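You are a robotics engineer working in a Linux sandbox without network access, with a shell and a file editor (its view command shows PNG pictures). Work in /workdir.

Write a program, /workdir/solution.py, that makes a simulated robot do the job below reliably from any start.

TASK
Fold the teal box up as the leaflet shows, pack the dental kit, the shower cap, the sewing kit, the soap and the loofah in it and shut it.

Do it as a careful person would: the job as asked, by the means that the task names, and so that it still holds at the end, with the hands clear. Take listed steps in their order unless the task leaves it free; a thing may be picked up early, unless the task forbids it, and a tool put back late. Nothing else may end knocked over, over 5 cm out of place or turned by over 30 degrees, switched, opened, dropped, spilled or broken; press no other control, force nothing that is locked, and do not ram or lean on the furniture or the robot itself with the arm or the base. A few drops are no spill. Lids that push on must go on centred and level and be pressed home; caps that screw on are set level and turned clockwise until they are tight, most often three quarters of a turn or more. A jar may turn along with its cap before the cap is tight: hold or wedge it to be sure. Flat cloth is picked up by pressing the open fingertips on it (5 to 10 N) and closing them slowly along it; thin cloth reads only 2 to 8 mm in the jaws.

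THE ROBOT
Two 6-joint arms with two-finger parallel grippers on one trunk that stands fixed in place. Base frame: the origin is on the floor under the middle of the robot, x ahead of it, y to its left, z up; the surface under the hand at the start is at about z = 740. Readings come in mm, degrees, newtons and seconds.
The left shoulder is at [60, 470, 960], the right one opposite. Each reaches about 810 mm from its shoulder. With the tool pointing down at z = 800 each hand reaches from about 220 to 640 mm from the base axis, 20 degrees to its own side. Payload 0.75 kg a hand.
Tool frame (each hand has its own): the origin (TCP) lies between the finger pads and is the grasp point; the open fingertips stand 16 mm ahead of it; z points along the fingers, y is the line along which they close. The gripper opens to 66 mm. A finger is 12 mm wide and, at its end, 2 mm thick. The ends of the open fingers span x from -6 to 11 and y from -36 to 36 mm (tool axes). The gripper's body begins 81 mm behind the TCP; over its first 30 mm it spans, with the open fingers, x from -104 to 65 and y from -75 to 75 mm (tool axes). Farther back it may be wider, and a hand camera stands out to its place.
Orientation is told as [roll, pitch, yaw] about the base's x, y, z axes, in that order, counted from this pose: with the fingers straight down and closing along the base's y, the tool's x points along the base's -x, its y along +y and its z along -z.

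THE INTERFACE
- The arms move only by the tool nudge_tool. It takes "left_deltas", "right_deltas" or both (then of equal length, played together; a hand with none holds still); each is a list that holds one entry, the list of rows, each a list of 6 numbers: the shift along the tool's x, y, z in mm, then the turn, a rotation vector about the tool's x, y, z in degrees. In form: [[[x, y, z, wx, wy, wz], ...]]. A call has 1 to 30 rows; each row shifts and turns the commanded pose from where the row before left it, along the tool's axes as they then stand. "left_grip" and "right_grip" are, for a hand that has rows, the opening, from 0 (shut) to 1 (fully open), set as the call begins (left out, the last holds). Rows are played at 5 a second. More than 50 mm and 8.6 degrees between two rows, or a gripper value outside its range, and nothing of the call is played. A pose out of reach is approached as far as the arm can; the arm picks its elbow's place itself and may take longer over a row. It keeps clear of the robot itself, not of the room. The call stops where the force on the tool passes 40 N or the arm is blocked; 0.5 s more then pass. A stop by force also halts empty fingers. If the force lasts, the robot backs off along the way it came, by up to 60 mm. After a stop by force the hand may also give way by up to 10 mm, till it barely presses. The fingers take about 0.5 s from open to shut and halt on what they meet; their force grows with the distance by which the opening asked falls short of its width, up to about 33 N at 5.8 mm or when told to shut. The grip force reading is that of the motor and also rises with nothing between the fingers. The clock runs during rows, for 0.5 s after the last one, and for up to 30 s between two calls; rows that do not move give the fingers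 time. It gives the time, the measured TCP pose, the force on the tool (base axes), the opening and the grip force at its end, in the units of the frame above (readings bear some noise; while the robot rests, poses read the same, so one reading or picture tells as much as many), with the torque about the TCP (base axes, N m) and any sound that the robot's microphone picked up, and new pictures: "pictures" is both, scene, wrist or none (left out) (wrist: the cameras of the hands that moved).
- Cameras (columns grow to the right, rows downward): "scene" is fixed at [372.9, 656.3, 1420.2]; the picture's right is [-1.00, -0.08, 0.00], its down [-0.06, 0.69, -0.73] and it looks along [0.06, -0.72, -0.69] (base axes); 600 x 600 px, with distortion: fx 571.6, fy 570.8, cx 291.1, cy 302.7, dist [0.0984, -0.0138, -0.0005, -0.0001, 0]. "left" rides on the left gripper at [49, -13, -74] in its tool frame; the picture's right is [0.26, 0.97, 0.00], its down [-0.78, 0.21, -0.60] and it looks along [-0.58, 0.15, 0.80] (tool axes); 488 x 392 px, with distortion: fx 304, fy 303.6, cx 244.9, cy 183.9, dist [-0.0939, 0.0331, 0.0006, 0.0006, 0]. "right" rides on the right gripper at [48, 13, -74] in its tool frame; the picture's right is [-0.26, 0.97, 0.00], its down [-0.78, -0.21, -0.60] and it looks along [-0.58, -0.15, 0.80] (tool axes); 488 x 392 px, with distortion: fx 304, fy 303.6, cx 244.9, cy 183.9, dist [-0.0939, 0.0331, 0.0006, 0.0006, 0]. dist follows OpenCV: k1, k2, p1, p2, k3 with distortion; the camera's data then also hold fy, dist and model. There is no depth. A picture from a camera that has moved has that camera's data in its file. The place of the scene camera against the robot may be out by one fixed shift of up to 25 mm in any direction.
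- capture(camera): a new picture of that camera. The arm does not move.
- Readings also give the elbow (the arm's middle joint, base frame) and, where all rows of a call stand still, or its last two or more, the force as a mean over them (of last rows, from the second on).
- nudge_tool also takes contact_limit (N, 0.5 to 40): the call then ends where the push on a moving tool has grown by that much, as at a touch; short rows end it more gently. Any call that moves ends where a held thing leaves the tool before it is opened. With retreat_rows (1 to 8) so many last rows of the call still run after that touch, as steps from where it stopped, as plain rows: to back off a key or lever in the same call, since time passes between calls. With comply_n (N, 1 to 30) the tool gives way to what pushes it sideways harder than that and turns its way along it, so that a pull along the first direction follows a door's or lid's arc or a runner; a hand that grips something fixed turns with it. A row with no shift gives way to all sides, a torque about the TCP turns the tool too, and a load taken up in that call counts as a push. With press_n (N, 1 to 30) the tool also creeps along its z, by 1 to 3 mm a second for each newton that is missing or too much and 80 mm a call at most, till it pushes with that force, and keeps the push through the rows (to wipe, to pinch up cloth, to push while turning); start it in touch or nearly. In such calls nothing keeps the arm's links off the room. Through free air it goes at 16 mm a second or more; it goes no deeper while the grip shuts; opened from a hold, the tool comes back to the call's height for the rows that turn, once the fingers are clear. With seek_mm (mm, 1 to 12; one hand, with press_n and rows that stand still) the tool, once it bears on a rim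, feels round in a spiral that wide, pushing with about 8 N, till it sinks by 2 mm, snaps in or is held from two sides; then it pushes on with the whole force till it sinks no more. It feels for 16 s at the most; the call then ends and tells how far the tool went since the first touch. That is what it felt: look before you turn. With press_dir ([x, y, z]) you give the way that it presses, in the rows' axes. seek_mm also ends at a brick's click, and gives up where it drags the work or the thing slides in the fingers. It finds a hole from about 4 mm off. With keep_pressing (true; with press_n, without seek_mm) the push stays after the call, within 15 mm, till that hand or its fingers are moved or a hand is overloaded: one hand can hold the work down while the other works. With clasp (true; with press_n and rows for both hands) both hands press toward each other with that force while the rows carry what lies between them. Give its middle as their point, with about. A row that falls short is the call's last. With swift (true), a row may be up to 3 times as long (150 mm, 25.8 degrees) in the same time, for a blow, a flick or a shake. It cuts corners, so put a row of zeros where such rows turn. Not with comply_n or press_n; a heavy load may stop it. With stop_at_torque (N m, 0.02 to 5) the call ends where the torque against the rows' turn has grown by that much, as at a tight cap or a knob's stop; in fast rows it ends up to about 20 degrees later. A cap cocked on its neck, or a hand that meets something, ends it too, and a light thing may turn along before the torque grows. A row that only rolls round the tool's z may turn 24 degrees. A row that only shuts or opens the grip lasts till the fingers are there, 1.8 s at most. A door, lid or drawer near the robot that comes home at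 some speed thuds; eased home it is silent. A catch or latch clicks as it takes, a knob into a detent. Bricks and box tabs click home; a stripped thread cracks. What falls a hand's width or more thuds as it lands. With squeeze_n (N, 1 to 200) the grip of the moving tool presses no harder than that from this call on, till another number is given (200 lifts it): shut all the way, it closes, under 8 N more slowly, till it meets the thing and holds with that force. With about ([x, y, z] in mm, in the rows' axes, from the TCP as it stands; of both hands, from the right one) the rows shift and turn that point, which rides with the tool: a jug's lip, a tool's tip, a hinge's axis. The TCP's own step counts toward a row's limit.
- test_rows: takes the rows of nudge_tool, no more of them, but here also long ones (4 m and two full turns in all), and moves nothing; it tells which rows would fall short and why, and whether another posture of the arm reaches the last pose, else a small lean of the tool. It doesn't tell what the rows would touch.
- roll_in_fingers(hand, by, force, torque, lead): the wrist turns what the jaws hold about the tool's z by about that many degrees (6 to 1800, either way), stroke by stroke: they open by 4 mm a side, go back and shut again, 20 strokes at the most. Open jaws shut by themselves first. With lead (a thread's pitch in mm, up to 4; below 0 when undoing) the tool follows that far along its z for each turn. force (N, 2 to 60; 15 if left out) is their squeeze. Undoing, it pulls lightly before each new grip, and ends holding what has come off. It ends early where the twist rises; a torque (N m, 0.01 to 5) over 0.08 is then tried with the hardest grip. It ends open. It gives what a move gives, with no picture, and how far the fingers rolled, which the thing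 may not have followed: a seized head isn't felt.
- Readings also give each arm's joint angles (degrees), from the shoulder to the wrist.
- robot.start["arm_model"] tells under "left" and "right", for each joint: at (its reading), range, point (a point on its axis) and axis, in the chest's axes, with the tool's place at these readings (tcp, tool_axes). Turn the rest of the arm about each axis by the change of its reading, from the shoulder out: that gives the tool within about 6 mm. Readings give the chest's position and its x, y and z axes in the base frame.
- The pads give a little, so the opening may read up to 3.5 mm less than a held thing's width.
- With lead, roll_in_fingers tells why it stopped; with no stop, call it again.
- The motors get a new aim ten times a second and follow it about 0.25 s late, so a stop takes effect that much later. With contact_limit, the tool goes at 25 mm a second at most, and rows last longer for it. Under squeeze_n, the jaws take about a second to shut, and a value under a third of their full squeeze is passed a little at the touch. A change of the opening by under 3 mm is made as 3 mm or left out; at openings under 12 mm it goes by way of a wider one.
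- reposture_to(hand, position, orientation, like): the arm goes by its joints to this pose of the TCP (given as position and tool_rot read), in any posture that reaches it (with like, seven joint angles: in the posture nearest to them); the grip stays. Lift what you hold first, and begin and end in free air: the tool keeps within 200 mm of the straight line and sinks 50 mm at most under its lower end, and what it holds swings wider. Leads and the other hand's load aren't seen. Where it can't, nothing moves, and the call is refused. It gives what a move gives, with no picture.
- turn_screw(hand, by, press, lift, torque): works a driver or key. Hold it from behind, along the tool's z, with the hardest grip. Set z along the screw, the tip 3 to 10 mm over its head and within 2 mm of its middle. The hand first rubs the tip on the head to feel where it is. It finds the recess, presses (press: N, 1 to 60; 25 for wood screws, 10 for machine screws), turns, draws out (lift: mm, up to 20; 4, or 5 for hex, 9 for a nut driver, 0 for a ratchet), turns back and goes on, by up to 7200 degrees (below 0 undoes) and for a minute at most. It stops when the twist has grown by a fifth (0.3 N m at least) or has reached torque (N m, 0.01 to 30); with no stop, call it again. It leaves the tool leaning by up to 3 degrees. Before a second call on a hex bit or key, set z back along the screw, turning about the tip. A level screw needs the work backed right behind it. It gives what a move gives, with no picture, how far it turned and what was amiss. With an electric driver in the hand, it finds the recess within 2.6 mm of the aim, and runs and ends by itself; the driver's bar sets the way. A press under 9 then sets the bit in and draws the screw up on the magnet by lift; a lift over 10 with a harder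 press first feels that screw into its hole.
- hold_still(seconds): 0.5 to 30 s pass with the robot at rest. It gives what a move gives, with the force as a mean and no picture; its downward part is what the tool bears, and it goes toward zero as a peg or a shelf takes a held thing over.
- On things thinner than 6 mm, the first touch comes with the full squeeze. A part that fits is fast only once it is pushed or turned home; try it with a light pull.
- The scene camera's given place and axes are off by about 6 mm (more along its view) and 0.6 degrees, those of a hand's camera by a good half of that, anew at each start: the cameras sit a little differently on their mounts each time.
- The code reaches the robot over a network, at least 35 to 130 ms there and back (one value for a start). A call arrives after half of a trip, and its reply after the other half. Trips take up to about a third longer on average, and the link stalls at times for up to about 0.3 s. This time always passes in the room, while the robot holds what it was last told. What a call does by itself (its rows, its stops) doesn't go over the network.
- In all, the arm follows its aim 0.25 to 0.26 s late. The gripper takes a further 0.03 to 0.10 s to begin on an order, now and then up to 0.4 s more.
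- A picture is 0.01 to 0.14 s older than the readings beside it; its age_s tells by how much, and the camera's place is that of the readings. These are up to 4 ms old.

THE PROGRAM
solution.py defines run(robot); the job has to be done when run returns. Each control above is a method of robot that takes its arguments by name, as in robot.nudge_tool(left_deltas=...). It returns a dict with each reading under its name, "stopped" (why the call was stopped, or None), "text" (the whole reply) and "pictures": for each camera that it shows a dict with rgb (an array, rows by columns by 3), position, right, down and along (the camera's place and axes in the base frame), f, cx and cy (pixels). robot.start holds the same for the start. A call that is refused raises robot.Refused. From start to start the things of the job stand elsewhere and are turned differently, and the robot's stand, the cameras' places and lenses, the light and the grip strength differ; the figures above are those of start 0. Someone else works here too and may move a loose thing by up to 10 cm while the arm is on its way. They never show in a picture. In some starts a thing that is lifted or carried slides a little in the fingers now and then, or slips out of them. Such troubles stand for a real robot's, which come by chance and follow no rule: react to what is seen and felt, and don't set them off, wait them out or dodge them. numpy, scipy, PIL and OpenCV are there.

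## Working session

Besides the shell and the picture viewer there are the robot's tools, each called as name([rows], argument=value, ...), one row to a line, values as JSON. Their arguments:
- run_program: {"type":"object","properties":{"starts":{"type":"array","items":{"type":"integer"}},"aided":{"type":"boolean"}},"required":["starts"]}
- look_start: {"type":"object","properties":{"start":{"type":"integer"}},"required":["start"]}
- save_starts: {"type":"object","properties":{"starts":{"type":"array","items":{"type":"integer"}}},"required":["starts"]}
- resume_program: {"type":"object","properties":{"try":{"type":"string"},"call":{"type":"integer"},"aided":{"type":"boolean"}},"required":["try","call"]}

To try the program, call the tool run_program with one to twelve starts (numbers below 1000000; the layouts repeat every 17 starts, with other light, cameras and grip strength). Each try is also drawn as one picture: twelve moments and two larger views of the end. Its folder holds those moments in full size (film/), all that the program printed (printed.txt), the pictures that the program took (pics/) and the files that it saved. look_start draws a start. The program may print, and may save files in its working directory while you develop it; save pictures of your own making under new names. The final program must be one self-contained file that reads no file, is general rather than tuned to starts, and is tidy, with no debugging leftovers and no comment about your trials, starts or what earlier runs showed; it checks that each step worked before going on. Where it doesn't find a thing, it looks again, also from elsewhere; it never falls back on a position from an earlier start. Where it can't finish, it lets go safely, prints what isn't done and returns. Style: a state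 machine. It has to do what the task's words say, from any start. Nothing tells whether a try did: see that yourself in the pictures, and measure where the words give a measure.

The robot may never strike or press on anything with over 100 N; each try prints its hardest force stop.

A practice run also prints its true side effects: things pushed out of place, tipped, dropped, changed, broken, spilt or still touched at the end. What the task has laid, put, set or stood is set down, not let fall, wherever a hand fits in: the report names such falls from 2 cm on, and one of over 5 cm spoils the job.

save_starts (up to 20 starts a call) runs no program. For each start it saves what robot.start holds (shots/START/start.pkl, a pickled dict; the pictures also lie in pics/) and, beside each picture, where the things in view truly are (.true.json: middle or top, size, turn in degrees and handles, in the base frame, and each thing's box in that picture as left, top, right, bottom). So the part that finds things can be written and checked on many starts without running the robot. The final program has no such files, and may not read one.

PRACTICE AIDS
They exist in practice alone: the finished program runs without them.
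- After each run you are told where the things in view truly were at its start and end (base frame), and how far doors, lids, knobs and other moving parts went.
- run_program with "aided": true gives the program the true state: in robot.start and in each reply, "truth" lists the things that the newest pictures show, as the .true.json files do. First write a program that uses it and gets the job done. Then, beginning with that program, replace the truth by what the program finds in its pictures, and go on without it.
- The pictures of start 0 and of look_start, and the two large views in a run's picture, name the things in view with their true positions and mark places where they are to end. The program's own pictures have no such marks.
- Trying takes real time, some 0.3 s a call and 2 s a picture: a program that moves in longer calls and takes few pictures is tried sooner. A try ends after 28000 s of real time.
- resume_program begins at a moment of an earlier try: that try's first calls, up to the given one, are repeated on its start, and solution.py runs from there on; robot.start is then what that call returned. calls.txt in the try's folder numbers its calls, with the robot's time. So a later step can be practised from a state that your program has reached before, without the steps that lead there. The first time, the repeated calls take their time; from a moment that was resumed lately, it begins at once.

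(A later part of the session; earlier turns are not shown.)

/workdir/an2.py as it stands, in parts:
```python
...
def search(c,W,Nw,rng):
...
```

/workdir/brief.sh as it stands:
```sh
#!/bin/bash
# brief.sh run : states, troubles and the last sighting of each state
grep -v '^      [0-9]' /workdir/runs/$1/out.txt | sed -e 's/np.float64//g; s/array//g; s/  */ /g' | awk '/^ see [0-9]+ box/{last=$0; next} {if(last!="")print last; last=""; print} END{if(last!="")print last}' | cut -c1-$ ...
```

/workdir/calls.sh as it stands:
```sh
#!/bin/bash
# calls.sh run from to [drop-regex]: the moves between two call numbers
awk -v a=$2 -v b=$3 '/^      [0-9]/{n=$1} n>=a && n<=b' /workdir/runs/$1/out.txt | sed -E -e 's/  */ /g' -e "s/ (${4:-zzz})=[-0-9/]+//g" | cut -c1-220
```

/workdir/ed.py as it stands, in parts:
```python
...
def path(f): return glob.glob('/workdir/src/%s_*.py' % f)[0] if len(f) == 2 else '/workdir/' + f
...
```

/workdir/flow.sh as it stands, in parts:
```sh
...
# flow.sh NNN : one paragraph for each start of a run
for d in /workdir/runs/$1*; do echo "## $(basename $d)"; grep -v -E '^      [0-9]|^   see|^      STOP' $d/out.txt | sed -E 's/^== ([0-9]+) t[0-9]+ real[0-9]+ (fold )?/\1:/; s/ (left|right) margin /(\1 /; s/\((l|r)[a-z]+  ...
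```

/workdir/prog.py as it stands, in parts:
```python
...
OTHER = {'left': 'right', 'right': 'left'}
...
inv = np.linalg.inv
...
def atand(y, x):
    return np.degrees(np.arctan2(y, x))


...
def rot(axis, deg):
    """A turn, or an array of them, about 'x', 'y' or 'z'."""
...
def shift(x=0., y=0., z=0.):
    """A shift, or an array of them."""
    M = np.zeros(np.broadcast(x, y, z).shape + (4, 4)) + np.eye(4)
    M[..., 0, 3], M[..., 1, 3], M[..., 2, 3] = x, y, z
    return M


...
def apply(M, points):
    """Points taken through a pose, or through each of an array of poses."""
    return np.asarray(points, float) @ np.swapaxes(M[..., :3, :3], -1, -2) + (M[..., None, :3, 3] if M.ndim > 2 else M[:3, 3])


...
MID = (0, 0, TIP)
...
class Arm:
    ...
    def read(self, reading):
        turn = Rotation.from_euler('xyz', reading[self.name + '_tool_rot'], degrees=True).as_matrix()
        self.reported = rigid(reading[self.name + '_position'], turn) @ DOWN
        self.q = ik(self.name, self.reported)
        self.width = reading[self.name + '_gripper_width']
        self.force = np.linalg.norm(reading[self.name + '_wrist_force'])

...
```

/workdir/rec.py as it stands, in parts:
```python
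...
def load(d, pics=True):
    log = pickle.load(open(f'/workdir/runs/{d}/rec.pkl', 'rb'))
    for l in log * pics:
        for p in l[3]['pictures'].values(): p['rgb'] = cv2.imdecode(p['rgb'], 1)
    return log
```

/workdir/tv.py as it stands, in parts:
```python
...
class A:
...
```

```bash
cd /workdir && cat hold.py rec.py; ls runs/079_start13 | grep -v job; cat sh.py st.sh
```

```text
import rec, re, sys, glob, os
from prog import *
from tv import A
np.set_printoptions(precision=2,suppress=True)
rows=[]
for d in sorted(os.path.basename(f) for p in sys.argv[1:] for f in glob.glob('runs/'+p+'*')):
  try: L=rec.load(d,False); T=open(f'runs/{d}/out.txt').read()
  except Exception: continue
  S=[(int(m[1]),m[2].split()) for m in re.finditer(r'== (\d+) t\S+ real\S+ (.*)',T)]+[(L[-1][0],['end'])]
  for (a,w),(b,_) in zip(S,S[1:]):
    if w[0]!='fold' or not isinstance(L[0][0],int): continue
    h=OTHER[w[2]]; part=[l for l in L if a<l[0]<b and h+'_position' in l[3]]
    I=[i for i,l in enumerate(part) if l[3][h+'_wrist_force'][2]>12 and l[3][h+'_gripper_width']<3]; R=[part[i][3] for i in I]
    if len(R)<3: continue
    P=np.array([A(h,r).reported for r in R]); F=np.array([r[h+'_wrist_force'] for r in R]); tip=apply(P,[MID])[:,0]
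    box=lambda l:next((t for t in l[3].get('truth') or [] if t['name']=='teal box'),None)
    up=next((i for i in range(I[-1],len(part)) if A(h,part[i][3]).reported[2,3]>P[0,2,3]+35),None)
    b0,b1=box(part[I[-1]]),up and box(part[up])
    lift=(norm(np.subtract(b1['centre'],b0['centre'])),b1['tilt']-b0['tilt']) if b0 and b1 else (-1,0)
    rows.append((round(np.degrees(np.arccos(-P[0,2,2]))/5)*5,round(P[0,2,0],1),'%-12s %3d %-8s x_up %5.2f y_up %5.2f slip %2.0f sink %.1f Fz %.0f/%.0f Fxy %.0f moved %.0f tilt %.0f'%(d,a,w[1][:8],P[0,2,0],abs(P[0,2,1]),norm(tip-tip[0]).max(),tip[0,2]-tip[:,2].min(),F[:,2].mean(),F[:,2].max(),norm((F-F[0])[:,:2]).max(),*lift),lift))
import itertools
for k,g in itertools.groupby(sorted(rows),lambda r:r[:2]):
    g=list(g); bad=[r for r in g if r[3][0]>2.5 or abs(r[3][1])>0]
    print('tilt',k[0],'x_up',k[1],'n',len(g),'bad',len(bad))
    for r in bad: print('     ',r[2])
"""Development wrapper: records replies, logs truth, saves and resumes the job."""
import sys, pickle, time, cv2, numpy as np, traceback
np.set_printoptions(precision=1, suppress=True, linewidth=220)
class Rec:
    def __init__(s, robot):
        s.robot, s.start, s.Refused, s.log, s.truth, s.calls, s.t0 = robot, robot.start, robot.Refused, [], {}, 0, time.time()
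        s.seen = []; s.keep('start', {}, robot.start)
    def keep(s, name, args, r):
        s.now = {t['name'].replace('teal box ', ''): t for t in r.get('truth') or []}; s.truth.update(s.now)
        pics = {c: dict(p, rgb=cv2.imencode('.png', p['rgb'])[1]) for c, p in (r.get('pictures') or {}).items()}
        s.log.append((s.calls, name, args, dict(r, pictures=pics), time.time() - s.t0))
    def __getattr__(s, name):
        def call(**args):
            r = getattr(s.robot, name)(**args); s.calls += 1; s.keep(name, args, r); return r
        return call
    def dump(s): pickle.dump(s.log, open('rec.pkl', 'wb')); pickle.dump(s.seen, open('seen.pkl', 'wb'))
def load(d, pics=True):
    log = pickle.load(open(f'/workdir/runs/{d}/rec.pkl', 'rb'))
    for l in log * pics:
        for p in l[3]['pictures'].values(): p['rgb'] = cv2.imdecode(p['rgb'], 1)
    return log
calls.txt
film
film.png
out.txt
pics
printed.txt
rec.pkl
seen.pkl
solution.py
import rec, sys, numpy as np
from prog import *
L = rec.load(sys.argv[1], False); lines = {int(l.split()[0]): l for l in open(f'/workdir/runs/{sys.argv[1]}/out.txt') if l.startswith('      ') and l.split()[0].isdigit()}
import re
for l in L:
    if int(sys.argv[2]) <= l[0] <= int(sys.argv[3]) and l[0] in lines:
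        T = {t['name'].replace('teal box ', ''): t for t in l[3].get('truth') or []}
        b = T.get('teal box'); F = inv(shift(*b['centre'][:2], 740) @ rot('z', b['yaw']))
        if 'lid' not in T: continue
        p = apply(F, T['lid']['pivot']); m = re.findall(r'[LR]\[.*?g\d+', lines[l[0]])
        print(l[0], *m[:2 if '-h' in sys.argv else 1], '%d,%d/%d/%d' % (*b['centre'][:2], b['yaw'], b['tilt']), 'ba=%.0f' % atand(p[2] - 1.5, p[1] - 86.5), *['%s=%.1f' % (s, T[k]['now']) for s, k in (('li', 'lid'), ('fl', 'lid flap'), ('rw', 'right lid wing'), ('lw', 'left lid wing')) if k in T], *[x for x in l[3]['text'].split('\n') if 'heard' in x])
#!/bin/bash
# st.sh run a b [drop]: worker's moves only
./calls.sh $1 $2 $3 "${4:-R|L|rbe|lbe}" | sed -E 's/(g[0-9]+) [LR]\[[^g]*g[0-9]+/\1/; s/ [0-9]+,[-0-9]+,74[0-2]\/[-0-9]+\/0//; s/ \(the readings.*//; s/box \[[^]]*\] //; s/ [lr]fe=(8[6-9]|9[0-2])( |$)/\2/g; s/ [lr]fe=(8[6-9]|9[0-2])( |$)/\2/g' | cut -c1-150
```

```bash
cd /workdir && cat > shuts.py <<'E'
import rec, re, sys, glob, os
from prog import *
from tv import A
np.set_printoptions(precision=2,suppress=True)
for d in sorted(os.path.basename(f) for p in sys.argv[1:] for f in glob.glob('runs/'+p+'*')):
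  try: L=rec.load(d,False); T=open(f'runs/{d}/out.txt').read()
  except Exception: continue
  S=[(int(m[1]),m[2].split()) for m in re.finditer(r'== (\d+) t\S+ real\S+ (.*)',T)]+[(L[-1][0],['end'])]
  for (a,w),(b,nx) in zip(S,S[1:]):
    if w[:2]!=['fold','shut']: continue
    h=OTHER[w[2]]; part=[l for l in L if a<l[0]<b and h+'_position' in l[3]]
    I=[i for i,l in enumerate(part) if l[3][h+'_wrist_force'][2]>12 and l[3][h+'_gripper_width']<3]
    if not I: continue
    box=lambda l:next((t for t in l[3].get('truth') or [] if t['name']=='teal box'),None)
    b0=box(part[I[0]]); F=inv(shift(*b0['centre'][:2],740)@rot('z',b0['yaw']))
    P=F@np.array([A(h,l[3]).reported for l in part[I[0]:I[-1]+1]]); tip=apply(P,[MID])[:,0]
    m=re.search(r'\n      %d (\S\[.*?\] e\[.*?\])'%part[I[0]][0],T)
    print(d,a,h[0],'tilt %.0f from %4.0f x_up %5.2f y_up %4.2f'%(np.degrees(np.arccos(-P[0,2,2])),atand(-P[0,1,2],-P[0,0,2]),P[0,2,0],abs(P[0,2,1])),m[1],'held',len(I),'drift',np.round(tip[-1]-tip[0],1),'box',np.round(apply(F,box(part[I[-1]])['centre'])[:2]),nx[0])
E
python3 shuts.py 075 076 077 079; python3 hold.py 077 079 | grep tilt | grep -v x_up.*y_up
```

```text
075_start4 600 r tilt 61 from  -47 x_up  0.88 y_up 0.04 R[48 -82 56] e[3 0 -2] held 14 drift [-0.1  1.3 -0.2] box [ 1. -1.] finish
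077_start16 612 r tilt 62 from  -44 x_up  0.88 y_up 0.05 R[47 -81 58] e[2 1 0] held 14 drift [ 0.1  1.5 -0.6] box [-0.  0.] finish
077_start5 624 r tilt 63 from  -48 x_up  0.89 y_up 0.04 R[47 -80 57] e[2 2 -1] held 14 drift [ 0.8  1.5 -0.1] box [0. 0.] finish
079_start0 629 l tilt 63 from -133 x_up  0.89 y_up 0.03 L[-17 -82 56] e[-1 0 -2] held 6 drift [-1.1 -1.6 -0.5] box [0. 0.] fold
079_start0 650 l tilt 63 from -133 x_up  0.89 y_up 0.03 L[-49 -82 56] e[-4 1 -2] held 6 drift [-1.1 -3.1 -0.2] box [0. 0.] fold
079_start0 671 l tilt 63 from -134 x_up  0.89 y_up 0.02 L[-46 -83 56] e[-1 -1 -2] held 6 drift [-2.9 -1.6 -0.1] box [ 0. -0.] fold
079_start0 693 l tilt 63 from -135 x_up  0.89 y_up 0.02 L[-45 -84 56] e[0 -1 -2] held 6 drift [-0.7 -3.7 -1.7] box [-1.  0.] end
079_start1 561 l tilt 62 from -137 x_up  0.88 y_up 0.00 L[-15 -82 57] e[0 1 -2] held 14 drift [-0.8 -1.4 -1.9] box [-0.  1.] finish
079_start13 617 r tilt 59 from  -44 x_up  0.86 y_up 0.02 R[18 -83 57] e[3 -1 -1] held 5 drift [ 3.6 -2.7 -1.6] box [ 0. -0.] fold
079_start13 638 r tilt 58 from  -44 x_up  0.85 y_up 0.02 R[22 -86 55] e[6 -3 -3] held 5 drift [-0.2 -0.2  0. ] box [0. 0.] fold
079_start13 659 r tilt 59 from  -44 x_up -0.86 y_up 0.03 R[21 -83 61] e[6 0 3] held 10 drift [ 1.4 -0.7 -0.1] box [ 0. -0.] finish
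079_start6 778 r tilt 62 from  -46 x_up  0.89 y_up 0.01 R[46 -82 56] e[1 0 -3] held 14 drift [ 0.  -0.4 -0.1] box [ 0. -1.] finish
tilt 0 x_up 0.0 n 13 bad 0
tilt 5 x_up -0.0 n 5 bad 0
tilt 20 x_up -0.4 n 2 bad 0
tilt 20 x_up -0.3 n 2 bad 0
tilt 20 x_up -0.0 n 11 bad 3
tilt 20 x_up 0.3 n 10 bad 1
tilt 20 x_up 0.4 n 8 bad 0
tilt 25 x_up 0.0 n 1 bad 0
tilt 30 x_up 0.5 n 1 bad 0
tilt 35 x_up -0.0 n 14 bad 3
tilt 35 x_up 0.1 n 1 bad 0
tilt 35 x_up 0.5 n 4 bad 1
tilt 35 x_up 0.6 n 44 bad 15
tilt 50 x_up -0.8 n 5 bad 0
tilt 50 x_up -0.7 n 2 bad 0
tilt 60 x_up -0.9 n 1 bad 1
tilt 60 x_up 0.9 n 5 bad 2
tilt 65 x_up 0.9 n 5 bad 4
```

```bash
cd /workdir && ./calls.sh 079_start10 669 700 'fr|to|in|R|L|rfe|rbe|lfe|lbe|ba|fl|rw|lw' | cut -c1-170; echo; ./brief.sh 079_start10 | sed -n '/fold right_wing/,/fold flap/p' | sed -E 's/ (fr|to|in|R|L|rfe|rbe|lfe|lbe)=[-0-9/]+//g'; grep -E '^   see (43[0-9]|4[4-8][0-9]) ' runs/079_start10/out.txt | sed -E 's/ (fr|to|in|R|L|rfe|rbe|lfe|lbe)=[-0-9/]+//g; s/  */ /g'
```

```text
 670 L[-142 -39 227] e[1 1 1] F[10 -6 -3] g66 R[-269 350 149] e[1 0 -2] F[-9 -5 -2] g66 331,114,741/172/0
 see 673 box [ 331.4 117.3 -187.3 0. ] err [0.4 3.3] 0.7 tilt 0 moved 1
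 see 673 sewing kit True [530.3 -86.9 748. 90.5] ('err', array([3.3, 0.1]), np.float64(0.5), 756.0, 0)
 674 R[-224 175 74] e[1 -2 2] F[10 11 0] g66 331,114,741/172/0
 see 675 sewing kit False [530.3 -86.9 748. 90.5] ('err', array([3.3, 0.1]), np.float64(0.5), 756.0, 0)
== 675 t1142 real1907 pack
 676 L[-142 -39 226] e[2 1 1] F[9 -5 -3] g66 R[-69 140 172] e[3 -1 -4] F[-7 -11 0] g66 331,114,741/172/0
 see 680 box [ 330.7 116.8 -187.3 0. ] err [-0.3 2.8] 0.7 tilt 0 moved 1 li=-3/-1
 see 680 sewing kit True [530.5 -88.2 748. 90.6] ('err', array([ 3.5, -1.2]), np.float64(0.6), 756.0, 0)
 681 R[-228 180 74] e[-2 2 1] F[8 8 2] g66 331,114,741/172/0
 see 682 sewing kit False [530.5 -88.2 748. 90.6] ('err', array([ 3.5, -1.2]), np.float64(0.6), 756.0, 0)
== 682 t1149 real1918 pack
 683 L[-143 -38 226] e[2 1 1] F[10 -5 -4] g66 R[-70 140 174] e[3 -1 -2] F[-6 -11 -1] g66 331,114,741/172/0
 see 686 box [ 330.5 116.6 -187.3 0. ] err [-0.5 2.6] 0.7 tilt 0 moved 0
 see 686 sewing kit True [529.9 -88.8 748. 90.8] ('err', array([ 2.9, -1.8]), np.float64(0.8), 756.0, 0)
 687 R[-228 180 74] e[-2 2 2] F[8 11 2] g66 331,114,741/172/0
 see 688 sewing kit False [529.9 -88.8 748. 90.8] ('err', array([ 2.9, -1.8]), np.float64(0.8), 756.0, 0)
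 689 R[-228 180 41] e[-2 2 1] F[-1 0 2] g66 331,114,741/172/0
 690 R[-222 176 13] e[3 -2 0] F[3 4 6] g66 331,114,741/172/0
 691 R[-222 174 13] e[4 -4 1] F[7 8 6] g55 331,114,741/172/0
 692 R[-220 175 52] e[6 -3 -5] F[-1 -1 -5] g55 331,114,741/172/0
 693 R[-76 612 173] e[2 0 -1] F[-7 0 0] g55 331,114,741/172/0
Trouble: no free way for the right hand
 694 L[-142 -36 227] e[1 2 0] F[-6 4 -2] g66 331,114,741/172/0
 695 L[-142 -36 248] e[1 2 1] F[10 -5 -4] g66 331,114,741/172/0
 696 R[-74 612 172] e[2 0 -1] F[-7 0 -1] g66 331,114,741/172/0 heard: thud, thud
 697 R[-75 612 192] e[1 0 0] F[-1 1 -5] g66 331,114,741/172/0
== 697 t1170 real1948 review
 698 L[-45 -95 201] e[3 -1 0] F[-7 4 -1] g66 R[20 233 217] e[2 1 -1] F[5 5 0] g66 331,114,741/172/0
 see 701 box [ 335.4 115.8 -188.6 0. ] err [4.4 1.8] -0.6 tilt 0 moved 6
== 701 t1173 real1952 pack

== 403 t660 real1109 fold right_wing left margin 28
 see 433 box [523.5 43. 51.3 32.2] err [ 14.5 -11. ] -0.7 tilt 34 moved 2 ba=32/35 rw=98/97
== 433 t704 real1181 fold left_wing right margin 25
 see 437 box [534.7 54. 55.1 23.9] err [25.7 -0. ] 3.1 tilt 34 moved 19 ba=24/35 rw=98/97
== 437 t712 real1199 move_box
 see 440 box [526.8 44.7 52.2 28.9] err [17.8 -9.3] 0.2 tilt 34 moved 15 ba=29/35 rw=97/97
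Trouble: the box has moved
== 444 t741 real1253 review
 see 449 box [526.3 42.4 51.7 35.5] err [ 17.3 -11.6] -0.3 tilt 34 moved 3 ba=35/35 rw=97/97
== 449 t745 real1264 fold left_wing right margin 28
 see 454 box [535.1 55.4 55.4 23.5] err [26.1 1.4] 3.4 tilt 34 moved 19 ba=24/35 rw=97/97
== 454 t755 real1283 move_box
 see 458 box [523.9 44. 51.3 32.7] err [ 14.9 -10. ] -0.7 tilt 34 moved 20 ba=33/35 rw=100/97
Trouble: the box has moved
== 462 t787 real1338 review
 see 466 box [524.1 44.1 51.5 34.1] err [15.1 -9.9] -0.5 tilt 34 moved 0 ba=34/35 rw=98/97
== 466 t791 real1349 fold left_wing right margin 26
 see 471 box [533.8 54. 54.9 24.2] err [24.8 -0. ] 2.9 tilt 34 moved 17 ba=24/35 rw=96/97
== 471 t802 real1371 move_box
 see 474 box [527.1 45.4 52.5 30.7] err [18.1 -8.6] 0.5 tilt 34 moved 13 ba=31/35 rw=97/97
Trouble: the box has moved
== 478 t829 real1411 review
 see 483 box [525.9 40.3 51.3 34.2] err [ 16.9 -13.7] -0.7 tilt 34 moved 6 ba=34/35 rw=97/97
== 483 t832 real1421 fold left_wing right margin 28
 see 515 box [527. 46. 52. 31.8] err [ 15. -11.] -0.0 tilt 34 moved 4 ba=32/34 rw=96/97 lw=99/98
== 515 t874 real1495 fold flap left margin 28
 see 433 box [523.5 43. 51.3 32.2] err [ 14.5 -11. ] -0.7 tilt 34 moved 2 ba=32/35 rw=98/97
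 see 437 box [534.7 54. 55.1 23.9] err [25.7 -0. ] 3.1 tilt 34 moved 19 ba=24/35 rw=98/97
 see 440 box [526.8 44.7 52.2 28.9] err [17.8 -9.3] 0.2 tilt 34 moved 15 ba=29/35 rw=97/97
 see 449 box [526.3 42.4 51.7 35.5] err [ 17.3 -11.6] -0.3 tilt 34 moved 3 ba=35/35 rw=97/97
 see 454 box [535.1 55.4 55.4 23.5] err [26.1 1.4] 3.4 tilt 34 moved 19 ba=24/35 rw=97/97
 see 458 box [523.9 44. 51.3 32.7] err [ 14.9 -10. ] -0.7 tilt 34 moved 20 ba=33/35 rw=100/97
 see 466 box [524.1 44.1 51.5 34.1] err [15.1 -9.9] -0.5 tilt 34 moved 0 ba=34/35 rw=98/97
 see 471 box [533.8 54. 54.9 24.2] err [24.8 -0. ] 2.9 tilt 34 moved 17 ba=24/35 rw=96/97
 see 474 box [527.1 45.4 52.5 30.7] err [18.1 -8.6] 0.5 tilt 34 moved 13 ba=31/35 rw=97/97
 see 483 box [525.9 40.3 51.3 34.2] err [ 16.9 -13.7] -0.7 tilt 34 moved 6 ba=34/35 rw=97/97
 see 488 box [525.2 43. 51.8 29.3] err [ 16.2 -11. ] -0.2 tilt 34 moved 3 ba=29/35 rw=93/97
```

```bash
cd /workdir && cat ov.py; python3 ov.py 079_start10 435 436 437 675
```

```text
"""ov.py run call... : the pictures of these calls with the outline of the job saved next after them (or before, with -b)"""
import sys, glob, re, rec, devjob
from tv import *
def job_near(d, c, before=False):
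    ns = sorted(int(re.findall(r'job(\d+)', f)[0]) for f in glob.glob(f'/workdir/runs/{d}/job*.pkl'))
    n = next((n for n in ns[::-1] if n <= c), ns[0]) if before else next((n for n in ns if n >= c), ns[-1])
    return pickle.load(open(f'/workdir/runs/{d}/job{n}.pkl', 'rb'))
job_after = job_near
def at(L, c):
    return max(i for i, l in enumerate(L) if l[0] <= c)
def views_at(L, c):
    c = at(L, c)
    r = next(l[3] for l in L[c::-1] if 'left_position' in l[3])
    return [View(k, dict(p, rgb=cv2.imdecode(p['rgb'], 1)), None if k == 'scene' else A(k, r)) for k, p in L[c][3]['pictures'].items()]
def true_box(L, c, like):
    T = {}
    for l in L[:at(L, c) + 1]: T.update({t['name'].replace('teal box ', ''): t for t in l[3].get('truth') or []})
    return BOX.state(like, **{n: T.get(devjob.tname(n, T), {}).get('now', 0) for n in BOX.names[1:]}), T
if __name__ == '__main__':
    before = '-b' in sys.argv; args = [a for a in sys.argv[1:] if a != '-b']
    d = args[0]; L = rec.load(d, False); ims = []
    for c in map(int, args[1:]):
        J = job_near(d, c, before)
        ims += [draw(J['sight'], v, [(BOX, J['box'])] + [(ITEMS[n], s) for n, s in J['items'].items()]) for v in views_at(L, c)]
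    tile(ims, min(3, len(ims)), 1.3 if len(ims) < 4 else 1.1)
```

View /workdir/v/a.png

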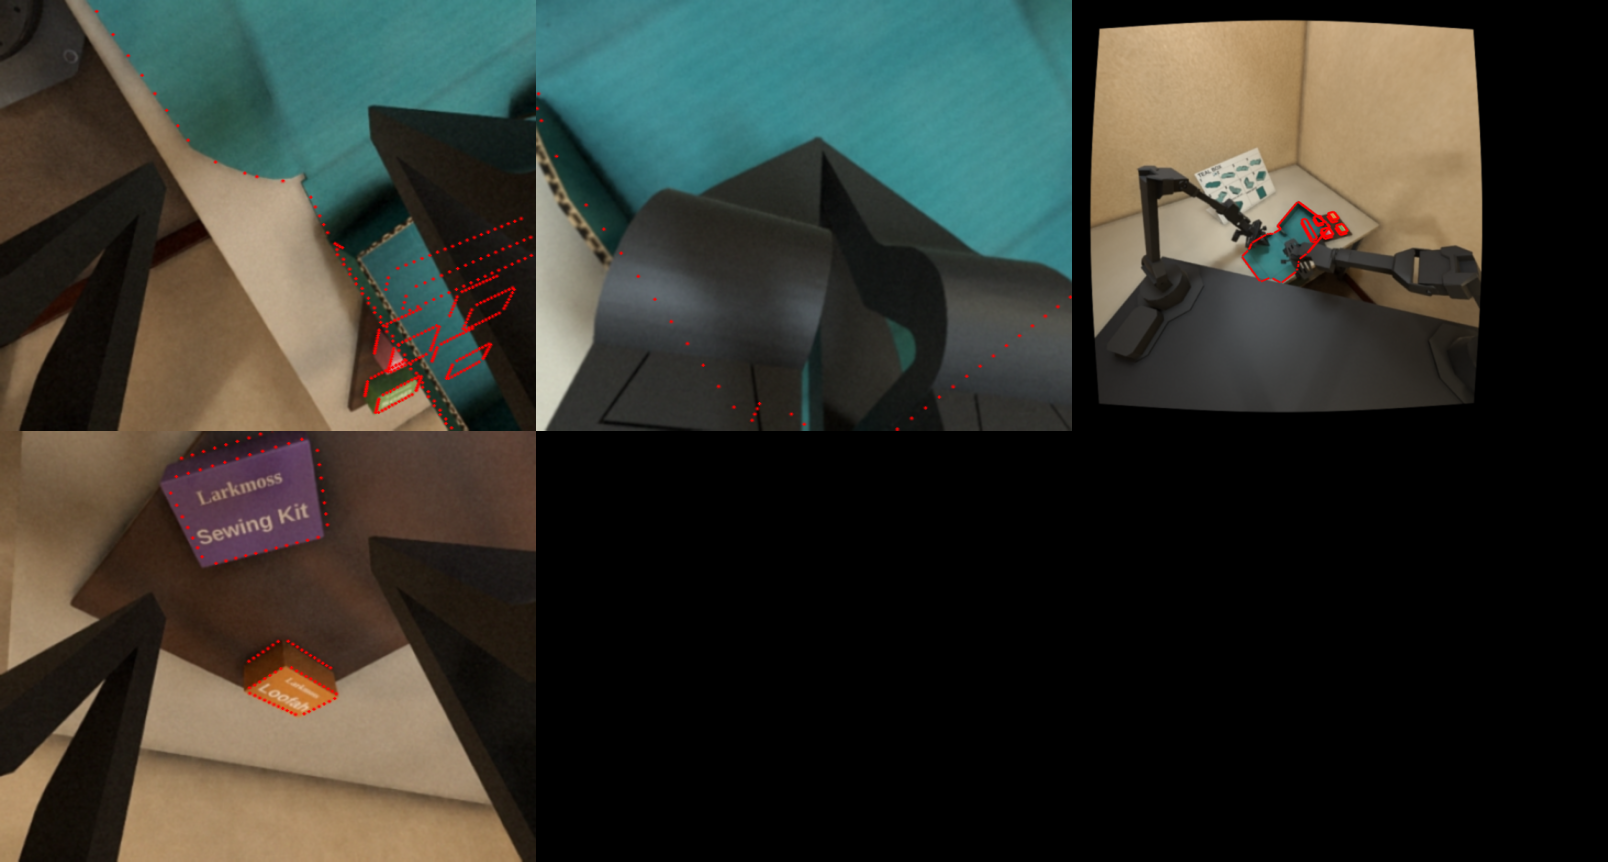

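```bash
cd /workdir && cat vb.py vi.py
```

```text
"""vb.py run... : watch_box again on every group of captures, from the job saved before / after it"""
import sys
from ov import *
tot = []
for d in sys.argv[1:]:
    L = rec.load(d, False); groups = []
    for l in L:
        if l[1] == 'capture' and l[0] > 21:
            if groups and groups[-1][-1] == l[0] - 1: groups[-1].append(l[0])
            else: groups.append([l[0]])
    for g in groups:
        if len(g) < 2: continue
        J = job_near(d, g[-1], True); j = Job.__new__(Job); j.__dict__.update(J)
        V = [v for c in g for v in views_at(L, c)]
        if V[-1].camera != 'scene': continue
        tb, T = true_box(L, g[-1], j.box); b = T['teal box']; old = j.box.copy()
        t = time.time(); j.watch_box(V)
        f = lambda s: '%s %.1f ang %.1f' % (s[:2] - b['centre'][:2], wrap(s[3] - b['yaw']), abs(s - tb)[5:].max())
        print(d, g[-1], 'old', f(old), ' new', f(j.box), (j.box - tb)[5:].round().astype(int), '%.1fs' % (time.time() - t))
"""offline check of item tracking: every single hand picture in which an item is near the middle"""
import sys, glob, rec, devjob, ov
from tv import *
shown = {}; rng = np.random.default_rng(0)
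for d in sys.argv[1:]:
    L = rec.load(d, False); J = ov.job_near(d, 0); S = J['sight']; T = {}; res = []; first = None
    for l in L:
        T.update({t['name']: t for t in l[3].get('truth') or []})
        if l[0] <= J['calls']: first = dict(T); continue
        if not l[3]['pictures'] or 'scene' in l[3]['pictures']: continue
        v = ov.views_at(L, l[0])[0]; P = S.pose(v)
        for n, shape in ITEMS.items():
            t = T[n]; st = shape.state(x=t['centre'][0], y=t['centre'][1], z=t['centre'][2] - shape.size[2] / 2, yaw=t['yaw'])
            st[:2] += np.median([J['items'][k][:2] - first[k]['centre'][:2] for k in ITEMS], 0)
            at = v.project(P, st[None, :3])[0]; far = norm(st[:3] - P[:3, 3])
            if abs(at - [244, 170]).max() > 150 or far > 450 or st[2] > 750 or (far > 220 and rng.random() < .6): continue
            g = st + np.r_[rng.normal(size=2) * 3, 0, rng.normal() * 2, 0]
            s, _, pts = S.follow(shape, [v], g, 120, 90); s, _, pts = S.follow(shape, [v], s, 10, 90)
            if (pts < 14 and far < 220 or pts >= 14 and norm(s[:2] - st[:2]) > 9) and (n, int(far) // 8) not in shown: shown[n, int(far) // 8] = [draw(S, v, [(shape, s)]), draw(S, v, [(shape, st)], shape.paint)]; print(l[0], n, pts, v.camera)
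            res.append((far < 220, pts >= 14, norm(s[:2] - st[:2]), abs((s[3] - st[3] + 45) % 90 - 45), abs(wrap(2 * (s[3] - st[3]))) > 90, l[0], n))
    for close in (1, 0):
        R = [r for r in res if r[0] == close]; ok = [r for r in R if r[1]]
        if ok: print(d, 'close' if close else 'far', len(R), 'seen', len(ok), 'err50/90', np.percentile([r[2] for r in ok], [50, 90]), 'yaw', np.percentile([r[3] for r in ok], [50, 90]), 'quad', sum(r[4] for r in ok), 'bad', [(r[5], r[6][:2], round(r[2]), round(r[3])) for r in ok if r[2] > 7 or r[3] > 6][:6])
if shown: tile(sum(list(shown.values())[-6:], []), 4, .75)
```

```bash
cd /workdir && ./st.sh 079_start6 286 318 | sed -E 's/ (R|L|rbe|lbe)=[-0-9/]+//g'; ./brief.sh 079_start6 | sed -n '/== 315/,/== 450/p' | sed -E 's/ (R|L|rbe|lbe)=[-0-9/]+//g; s/ t[0-9]+ real[0-9]+//'; ./brief.sh 079_start6 | sed -n '/== 587/,/== 778/p' | sed -E 's/ (fr|to|in|R|L|rfe|rbe|lfe|lbe|rw|lw|fl|ba|li)=[-0-9/]+//g; s/ t[0-9]+ real[0-9]+//' | grep -v -E 'see 6[0-3][0-9] (dental|shower|sewing|soap|loofah)|see [0-9]+ box' | cut -c1-110
```

```text
 286 R[-6 3 15] e[-2 3 11] F[16 -11 1] g9 340,93,746/6/3 fr=90 to=81 in=100 ba=3
 287 R[-7 3 15] e[-4 3 11] F[1 1 1] g30 fr=90 to=81 in=98
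 288 R[-6 3 90] e[-2 2 10] F[-1 1 -4] g30 fr=90 to=81 in=98
 289 L[-1 59 6] e[-1 4 1] F[0 0 -4] g0 fr=90 to=81 in=98
 290 L[1 52 76] e[1 -3 5] F[-1 0 -5] g0 fr=90 to=81 in=98
 291 L[139 -12 162] e[0 0 6] F[-8 5 0] g66 fr=90 to=81 in=98
 293 R[-124 -35 201] e[-1 3 8] F[0 3 -4] g66 fr=90 to=81 in=98
 see 297 err [-2.2 -0.3] -0.1 tilt 0 moved 5 fr=87/90 to=89/81 in=98/98 rfe=79/90 lfe=86/90
== 297 t496 real862 fold tabs left margin 28
 298 L[-1 -80 86] e[-1 -1 1] F[-6 10 0] g0 fr=90 to=81 in=98
 see 300 err [-2.7 15.7] 0.3 tilt 0 moved 16 fr=71/90 to=88/81 in=98/98 rfe=86/90 lfe=87/90
== 300 t502 real868 fold tabs left margin 28
 301 L[2 -79 81] e[2 1 -4] F[6 -12 -4] g0 fr=90 to=81 in=98
 see 303 err [-2. 10.5] 0.3 tilt 0 moved 5 fr=71/90 to=95/81 in=104/98 rfe=86/90 lfe=75/90
 305 L[-9 2 85] e[-1 1 0] F[-10 -5 0] g0 fr=90 to=81 in=98
 306 L[-8 0 66] e[0 0 1] F[2 1 3] g0 fr=90 to=81 in=98
 307 L[-8 0 55] e[0 0 0] F[2 0 3] g0 fr=90 to=81 in=98
 308 L[-15 -4 39] e[-7 -4 -16] F[1 1 3] g0 fr=90 to=81 in=98
 309 L[-22 -7 25] e[-14 -7 -30] F[2 1 2] g0 fr=90 to=81 in=98
 310 L[-9 0 61] e[-1 -1 -4] F[-1 0 -6] g0 fr=90 to=81 in=98
 311 L[-9 -1 107] e[-2 -1 -3] F[1 0 -5] g0 fr=90 to=81 in=98
 312 L[31 -144 214] e[0 1 -4] F[1 -2 -4] g66 fr=90 to=81 in=98
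 see 315 err [-3.2 8.7] 0.1 tilt 0 moved 2 fr=78/90 to=94/81 in=92/98 rfe=87/90 lfe=87/90
== 315 t514 real888 fold inner right margin 28
 316 L[1 57 36] e[1 2 0] F[5 -4 -5] g0 fr=90 to=81 in=98
 see 319 err [-1.5 0.5] 0.2 tilt 0 moved 8 fr=81/90 to=95/81 in=92/98 rfe=87/90 lfe=87/90
== 315 fold inner right margin 28
 see 319 box [337.5 94.5 6.2 0. ] err [-1.5 0.5] 0.2 tilt 0 moved 8 fr=81/90 to=95/81 in=92/98 rfe=87/90 lfe=87/90
 STOP stopped in row 2 (left hand): the force on the tool passed its limit at 40 N (the readings are from after the stop); the commanded pose is now the measured one
 see 353 box [336. 97.6 6.7 0. ] err [-10. -1.4] -0.3 tilt 0 moved 4 fr=88/90 to=89/85 in=97/94 rfe=83/90 lfe=77/90
== 353 fold tabs left margin 28
 see 356 box [342.3 113.7 7.1 0. ] err [-3.7 14.7] 0.1 tilt 0 moved 17 fr=72/90 to=88/85 in=97/94 rfe=86/90 lfe=70/90
== 356 fold tabs left margin 28
 see 371 box [343.1 108.4 7. 0. ] err [-2.9 9.4] 0.0 tilt 0 moved 1 fr=77/90 to=94/94 in=92/85 rfe=87/90 lfe=76/90
== 371 fold inner right margin 27
 see 406 box [350.2 100.2 8.5 0. ] err [-1.8 0.2] 0.5 tilt 0 moved 7 fr=87/90 to=89/93 in=98/86 rfe=80/90 lfe=79/90
== 406 fold tabs left margin 28
 see 410 box [348.5 115.4 8.7 0. ] err [-3.5 15.4] 0.7 tilt 0 moved 15 fr=72/90 to=88/93 in=98/86 rfe=87/90 lfe=84/90
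== 410 fold tabs left margin 28
 see 426 box [354.7 117.5 8.9 0. ] err [ 2.7 17.5] 0.9 tilt 0 moved 7 fr=93/90 to=90/93 in=90/86 rfe=88/90 lfe=84/90
== 426 move_box
 see 429 box [351. 100.4 8.6 0. ] err [-1. 0.4] 0.6 tilt 0 moved 17 fr=90/90 to=90/93 in=90/86 rfe=90/90 lfe=90/90
Trouble: the box has moved
== 433 review
 see 437 box [350.9 99.3 8.5 0. ] err [-1.1 -0.7] 0.5 tilt 0 moved 1 fr=90/90 to=90/93 in=90/86 rfe=90/90 lfe=90/90
== 437 move_box
 see 450 box [333.1 34. -4.1 0. ] err [-0.9 -1. ] -0.1 tilt 0 moved 3 fr=90/90 to=90/93 in=90/86 rfe=90/90 lfe=90/90
== 450 fold back right margin 28
== 587 set_out
== 600 put_board_back
 see 604 board [ 575.2 -119.6 740. -31.6] ('err', ([-0.8, -0.6]), (0.4))
 see 617 board [515.7 -33. 740. -38.2] ('err', ([-1.3, -1. ]), (-0.2))
 see 630 board [514.6 -33.4 740. -38.4] ('err', ([-0.4, 0.6]), (-0.4))
 see 643 dental kit True [ 454.4 -108.7 748. -38.2] ('err', ([-1.6, 0.3]), (-0.2), 758.0, 0)
 see 643 shower cap True [543.5 -74.5 748. -38.3] ('err', ([-0.5, -0.5]), (-0.3), 758.0, 0)
 see 643 sewing kit True [467.6 -14.1 748. -38.4] ('err', ([-1.4, -0.1]), (-0.4), 756.0, 0)
 see 643 soap True [598.1 -4.5 748. -38.1] ('err', ([-0.9, 0.5]), (-0.1), 757.0, 0)
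 see 643 loofah True [522.6 55.1 748. -38.7] ('err', ([-1.4, 0.1]), (-0.7), 759.0, 0)
 see 643 dental kit True [ 454.4 -108.7 748. -38.2] ('err', ([-1.6, 0.3]), (-0.2), 758.0, 0)
 see 643 shower cap True [543.5 -74.5 748. -38.3] ('err', ([-0.5, -0.5]), (-0.3), 758.0, 0)
 see 643 sewing kit True [467.6 -14.1 748. -38.4] ('err', ([-1.4, -0.1]), (-0.4), 756.0, 0)
 see 643 soap True [598.1 -4.5 748. -38.1] ('err', ([-0.9, 0.5]), (-0.1), 757.0, 0)
 see 643 loofah True [522.6 55.1 748. -38.7] ('err', ([-1.4, 0.1]), (-0.7), 759.0, 0)
 see 643 board [511.4 -36. 740. -38.3] ('err', ([-0.6, 1. ]), (-0.3))
== 643 pack
 see 647 soap True [597.8 -5. 748. -38.4] ('err', ([-1.2, -0. ]), (-0.4), 757.0, 0)
 see 650 soap True [597.3 -2.3 748. -37.9] ('err', ([-1.7, 2.7]), (0.1), 757.0, 0)
 see 663 soap True [298.9 131.9 743. 151.5] ('err', ([-1.1, -1.1]), (0.5), 752.0, 0)
== 663 pack
 see 667 shower cap True [542.8 -74.5 748. -38.6] ('err', ([-1.2, -0.5]), (-0.6), 758.0, 0)
 see 669 shower cap True [542.3 -75.6 748. -38. ] ('err', ([-1.7, -1.6]), (0.0), 758.0, 0)
 see 682 shower cap True [355.1 54.4 743. -28.5] ('err', ([-0.9, -0.6]), (-0.5), 753.0, 0)
== 682 pack
 see 686 sewing kit True [467.5 -15. 748. -38.5] ('err', ([-1.5, -1. ]), (-0.5), 756.0, 0)
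 see 688 sewing kit True [466.8 -15.6 748. -38.3] ('err', ([-2.2, -1.6]), (-0.3), 756.0, 0)
 see 701 sewing kit True [280.4 91.9 743. -28.7] ('err', ([-0.6, -0.1]), (0.3), 751.0, 0)
== 701 pack
 see 705 dental kit True [ 454.2 -109.2 748. -38.3] ('err', ([-1.8, -0.2]), (-0.3), 758.0, 0)
 see 707 dental kit True [ 453.2 -108.5 748. -38.2] ('err', ([-2.8, 0.5]), (-0.2), 758.0, 0)
 see 720 dental kit True [476. -45.9 748. 111.7] ('err', ([-1. , -0.9]), (-0.3), 758.0, 0)
== 720 pack
 see 724 dental kit True [476.1 -46. 748. 111.6] ('err', ([-0.9, -1. ]), (-0.4), 758.0, 0)
 see 727 dental kit True [475.7 -44.4 748. 111.7] ('err', ([-1.3, 0.6]), (-0.3), 758.0, 0)
 see 740 dental kit True [364.1 156. 743. -28.7] ('err', ([-0.9, 0. ]), (0.3), 753.0, 0)
== 740 pack
 see 744 loofah True [523.2 54.4 748. -38.7] ('err', ([-0.8, -0.6]), (-0.7), 759.0, 0)
 see 746 loofah True [522.3 56.7 748. -38.4] ('err', ([-1.7, 1.7]), (-0.4), 759.0, 0)
 see 759 loofah True [518.4 72.6 748. 20.5] ('err', ([-0.6, -0.4]), (0.5), 759.0, 0)
== 759 pack
 see 763 loofah True [518.3 72.4 748. 20.3] ('err', ([-0.7, -0.6]), (0.3), 759.0, 0)
 see 765 loofah True [518.3 74. 748. 20.4] ('err', ([-0.7, 1. ]), (0.4), 759.0, 0)
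 see 778 loofah True [373.5 107.4 743. -28.2] ('err', ([-0.5, 0.4]), (-0.2), 754.0, 0)
== 778 fold shut left margin 17
```

```bash
cd /workdir && sed -i 's/j.box = box$/j.box = box; j.items = {k: Item(ITEMS[k], s) for k, s in j.items.items()}/' vb.py && time python3 vb.py 077 079
```

```text
077_start1 n 54 mid [1.9 0.3 0.2] look [1.2 2. ] check [1.6 1.9] 25s
077_start16 n 56 mid [3.4 1.2 0.4] look [1.6 4.5] check [2.2 4.4] 28s
   320 look 5 -> 6  
   438 check 2 -> 5  
   642 look 1 -> 10  
077_start3 n 15 mid [ 3.3 -2.6 -1. ] look [1.4 2.4] check [2.1 6.7] 6s
   128 check 1 -> 6  
   144 check 1 -> 7  
   161 check 1 -> 6  
   177 check 1 -> 8  
077_start5 n 50 mid [-0.3 -0.5 -0. ] look [1.5 3.1] check [1.8 4.9] 25s
   374 check 1 -> 6  
   405 check 1 -> 6  
   473 look 6 -> 5  
   476 check 5 -> 6  
079_start0 n 63 mid [-1.3 -1.8 -0.5] look [1.4 2.4] check [1.5 2.8] 33s
   513 check 2 -> 10  
079_start1 n 48 mid [2.2 0.  0.2] look [0.8 1.6] check [1.6 2.3] 24s
079_start10 n 71 mid [ 4.1 -0.4  0.2] look [2.2 3.6] check [ 3.6 11.3] 30s
   132 check 1 -> 14 L-15 lfe-15 lbe-17 
   136 check 14 -> 7 lfe-13 lbe-14 
   232 check 1 -> 16 R+14 L-15 
   237 check 16 -> 11  
   336 look 3 -> 8  
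   437 check 3 -> 17  
   440 check 17 -> 6  
   454 check 2 -> 18  
   471 check 2 -> 16  
   488 check 4 -> 5  
   669 check 4 -> 6  
   673 check 6 -> 5  
   680 check 5 -> 6  
   686 check 6 -> 6  
   709 check 4 -> 5  
079_start13 n 56 mid [-1.3  0.5  0.2] look [1.5 2.6] check [1.8 2.6] 31s
   295 look 6 -> 5  
   298 check 5 -> 7  
079_start2 n 0 mid nan look [0. 0.] check [0. 0.] 0s
079_start3 n 48 mid [ 0.9 -3.3 -0.7] look [2.1 4.4] check [2.6 3.5] 27s
   127 check 2 -> 7  
   279 look 2 -> 6  
   315 look 4 -> 5  
079_start6 n 65 mid [-1.3 -0.3  0.3] look [1.1 9.6] check [ 1.6 10.6] 40s
   300 check 1 -> 16 fr-18 
   303 check 16 -> 11 fr-18 to+14 lfe-14 
   315 look 11 -> 9 to+13 
   353 look 9 -> 9 lfe-12 
   356 check 9 -> 15 fr-18 lfe-20 
   359 check 15 -> 8 fr-13 lfe-14 
   371 look 8 -> 10 fr-13 lfe-13 
   410 check 1 -> 16 fr-18 
   414 check 16 -> 13 fr-20 in+20 lfe-17 
   426 look 13 -> 18  
   705 check 1 -> 8  
   807 look 1 -> 10  
079_start9 n 5 mid [ 1.2 -0.7 -0.1] look [0.6 0.6] check [0.7 1. ] 3s
numpy/_core/fromnumeric.py:3860: RuntimeWarning: Mean of empty slice.
  return _methods._mean(a, axis=axis, dtype=dtype,
numpy/_core/_methods.py:144: RuntimeWarning: invalid value encountered in scalar divide
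  ret = ret.dtype.type(ret / rcount)

real	2m28.165s
user	4m30.736s
sys	0m0.738s
```

```bash
cd /workdir && for d in runs/077* runs/079*; do echo $d $(grep -o -E '^      [0-9]+ |heard.*' $d/out.txt | grep -B1 heard | tr -d '\n-' | sed 's/  */ /g; s/heard: //g'); done; python3 vi.py 079_start10 079_start0 079_start13 079_start3
```

```text
runs/077_start1 304 click, click
runs/077_start16 294 click, click
runs/077_start3
runs/077_start5 300 click, click
runs/079_start0 258 click, click
runs/079_start1 280 click, click
runs/079_start10 326 click, click 696 thud, thud
runs/079_start13 284 click, click
runs/079_start2
runs/079_start3 304 click, click
runs/079_start6 285 click, click
runs/079_start9
564 dental kit 12 right
581 dental kit 17 left
675 sewing kit 0 right
079_start10 close 10 seen 6 err50/90 [2.6 3.8] yaw [0.4 0.5] quad 0 bad []
079_start10 far 64 seen 48 err50/90 [1.4 3.5] yaw [0.4 0.7] quad 1 bad [(581, 'de', 24, 1)]
474 sewing kit 9 right
574 loofah 11 right
628 soap 18 left
649 soap 23 left
713 soap 22 left
079_start0 close 15 seen 11 err50/90 [4.1 4.6] yaw [0.5 1. ] quad 0 bad []
079_start0 far 60 seen 50 err50/90 [3.5 5.3] yaw [0.6 1.1] quad 0 bad [(628, 'so', 17, 3), (649, 'so', 12, 1), (692, 'so', 13, 1), (713, 'so', 12, 1)]
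483 sewing kit 19 right
549 soap 4 right
549 loofah 3 right
620 soap 0 right
079_start13 close 13 seen 5 err50/90 [2.4 3. ] yaw [0.4 0.6] quad 0 bad []
079_start13 far 72 seen 52 err50/90 [2.3 3.6] yaw [0.5 0.9] quad 2 bad [(483, 'se', 17, 1), (553, 'sh', 4, 8)]
079_start3 close 6 seen 6 err50/90 [1.3 2.3] yaw [0.4 0.7] quad 0 bad []
079_start3 far 32 seen 24 err50/90 [1.3 3.1] yaw [0.4 0.9] quad 0 bad []
```

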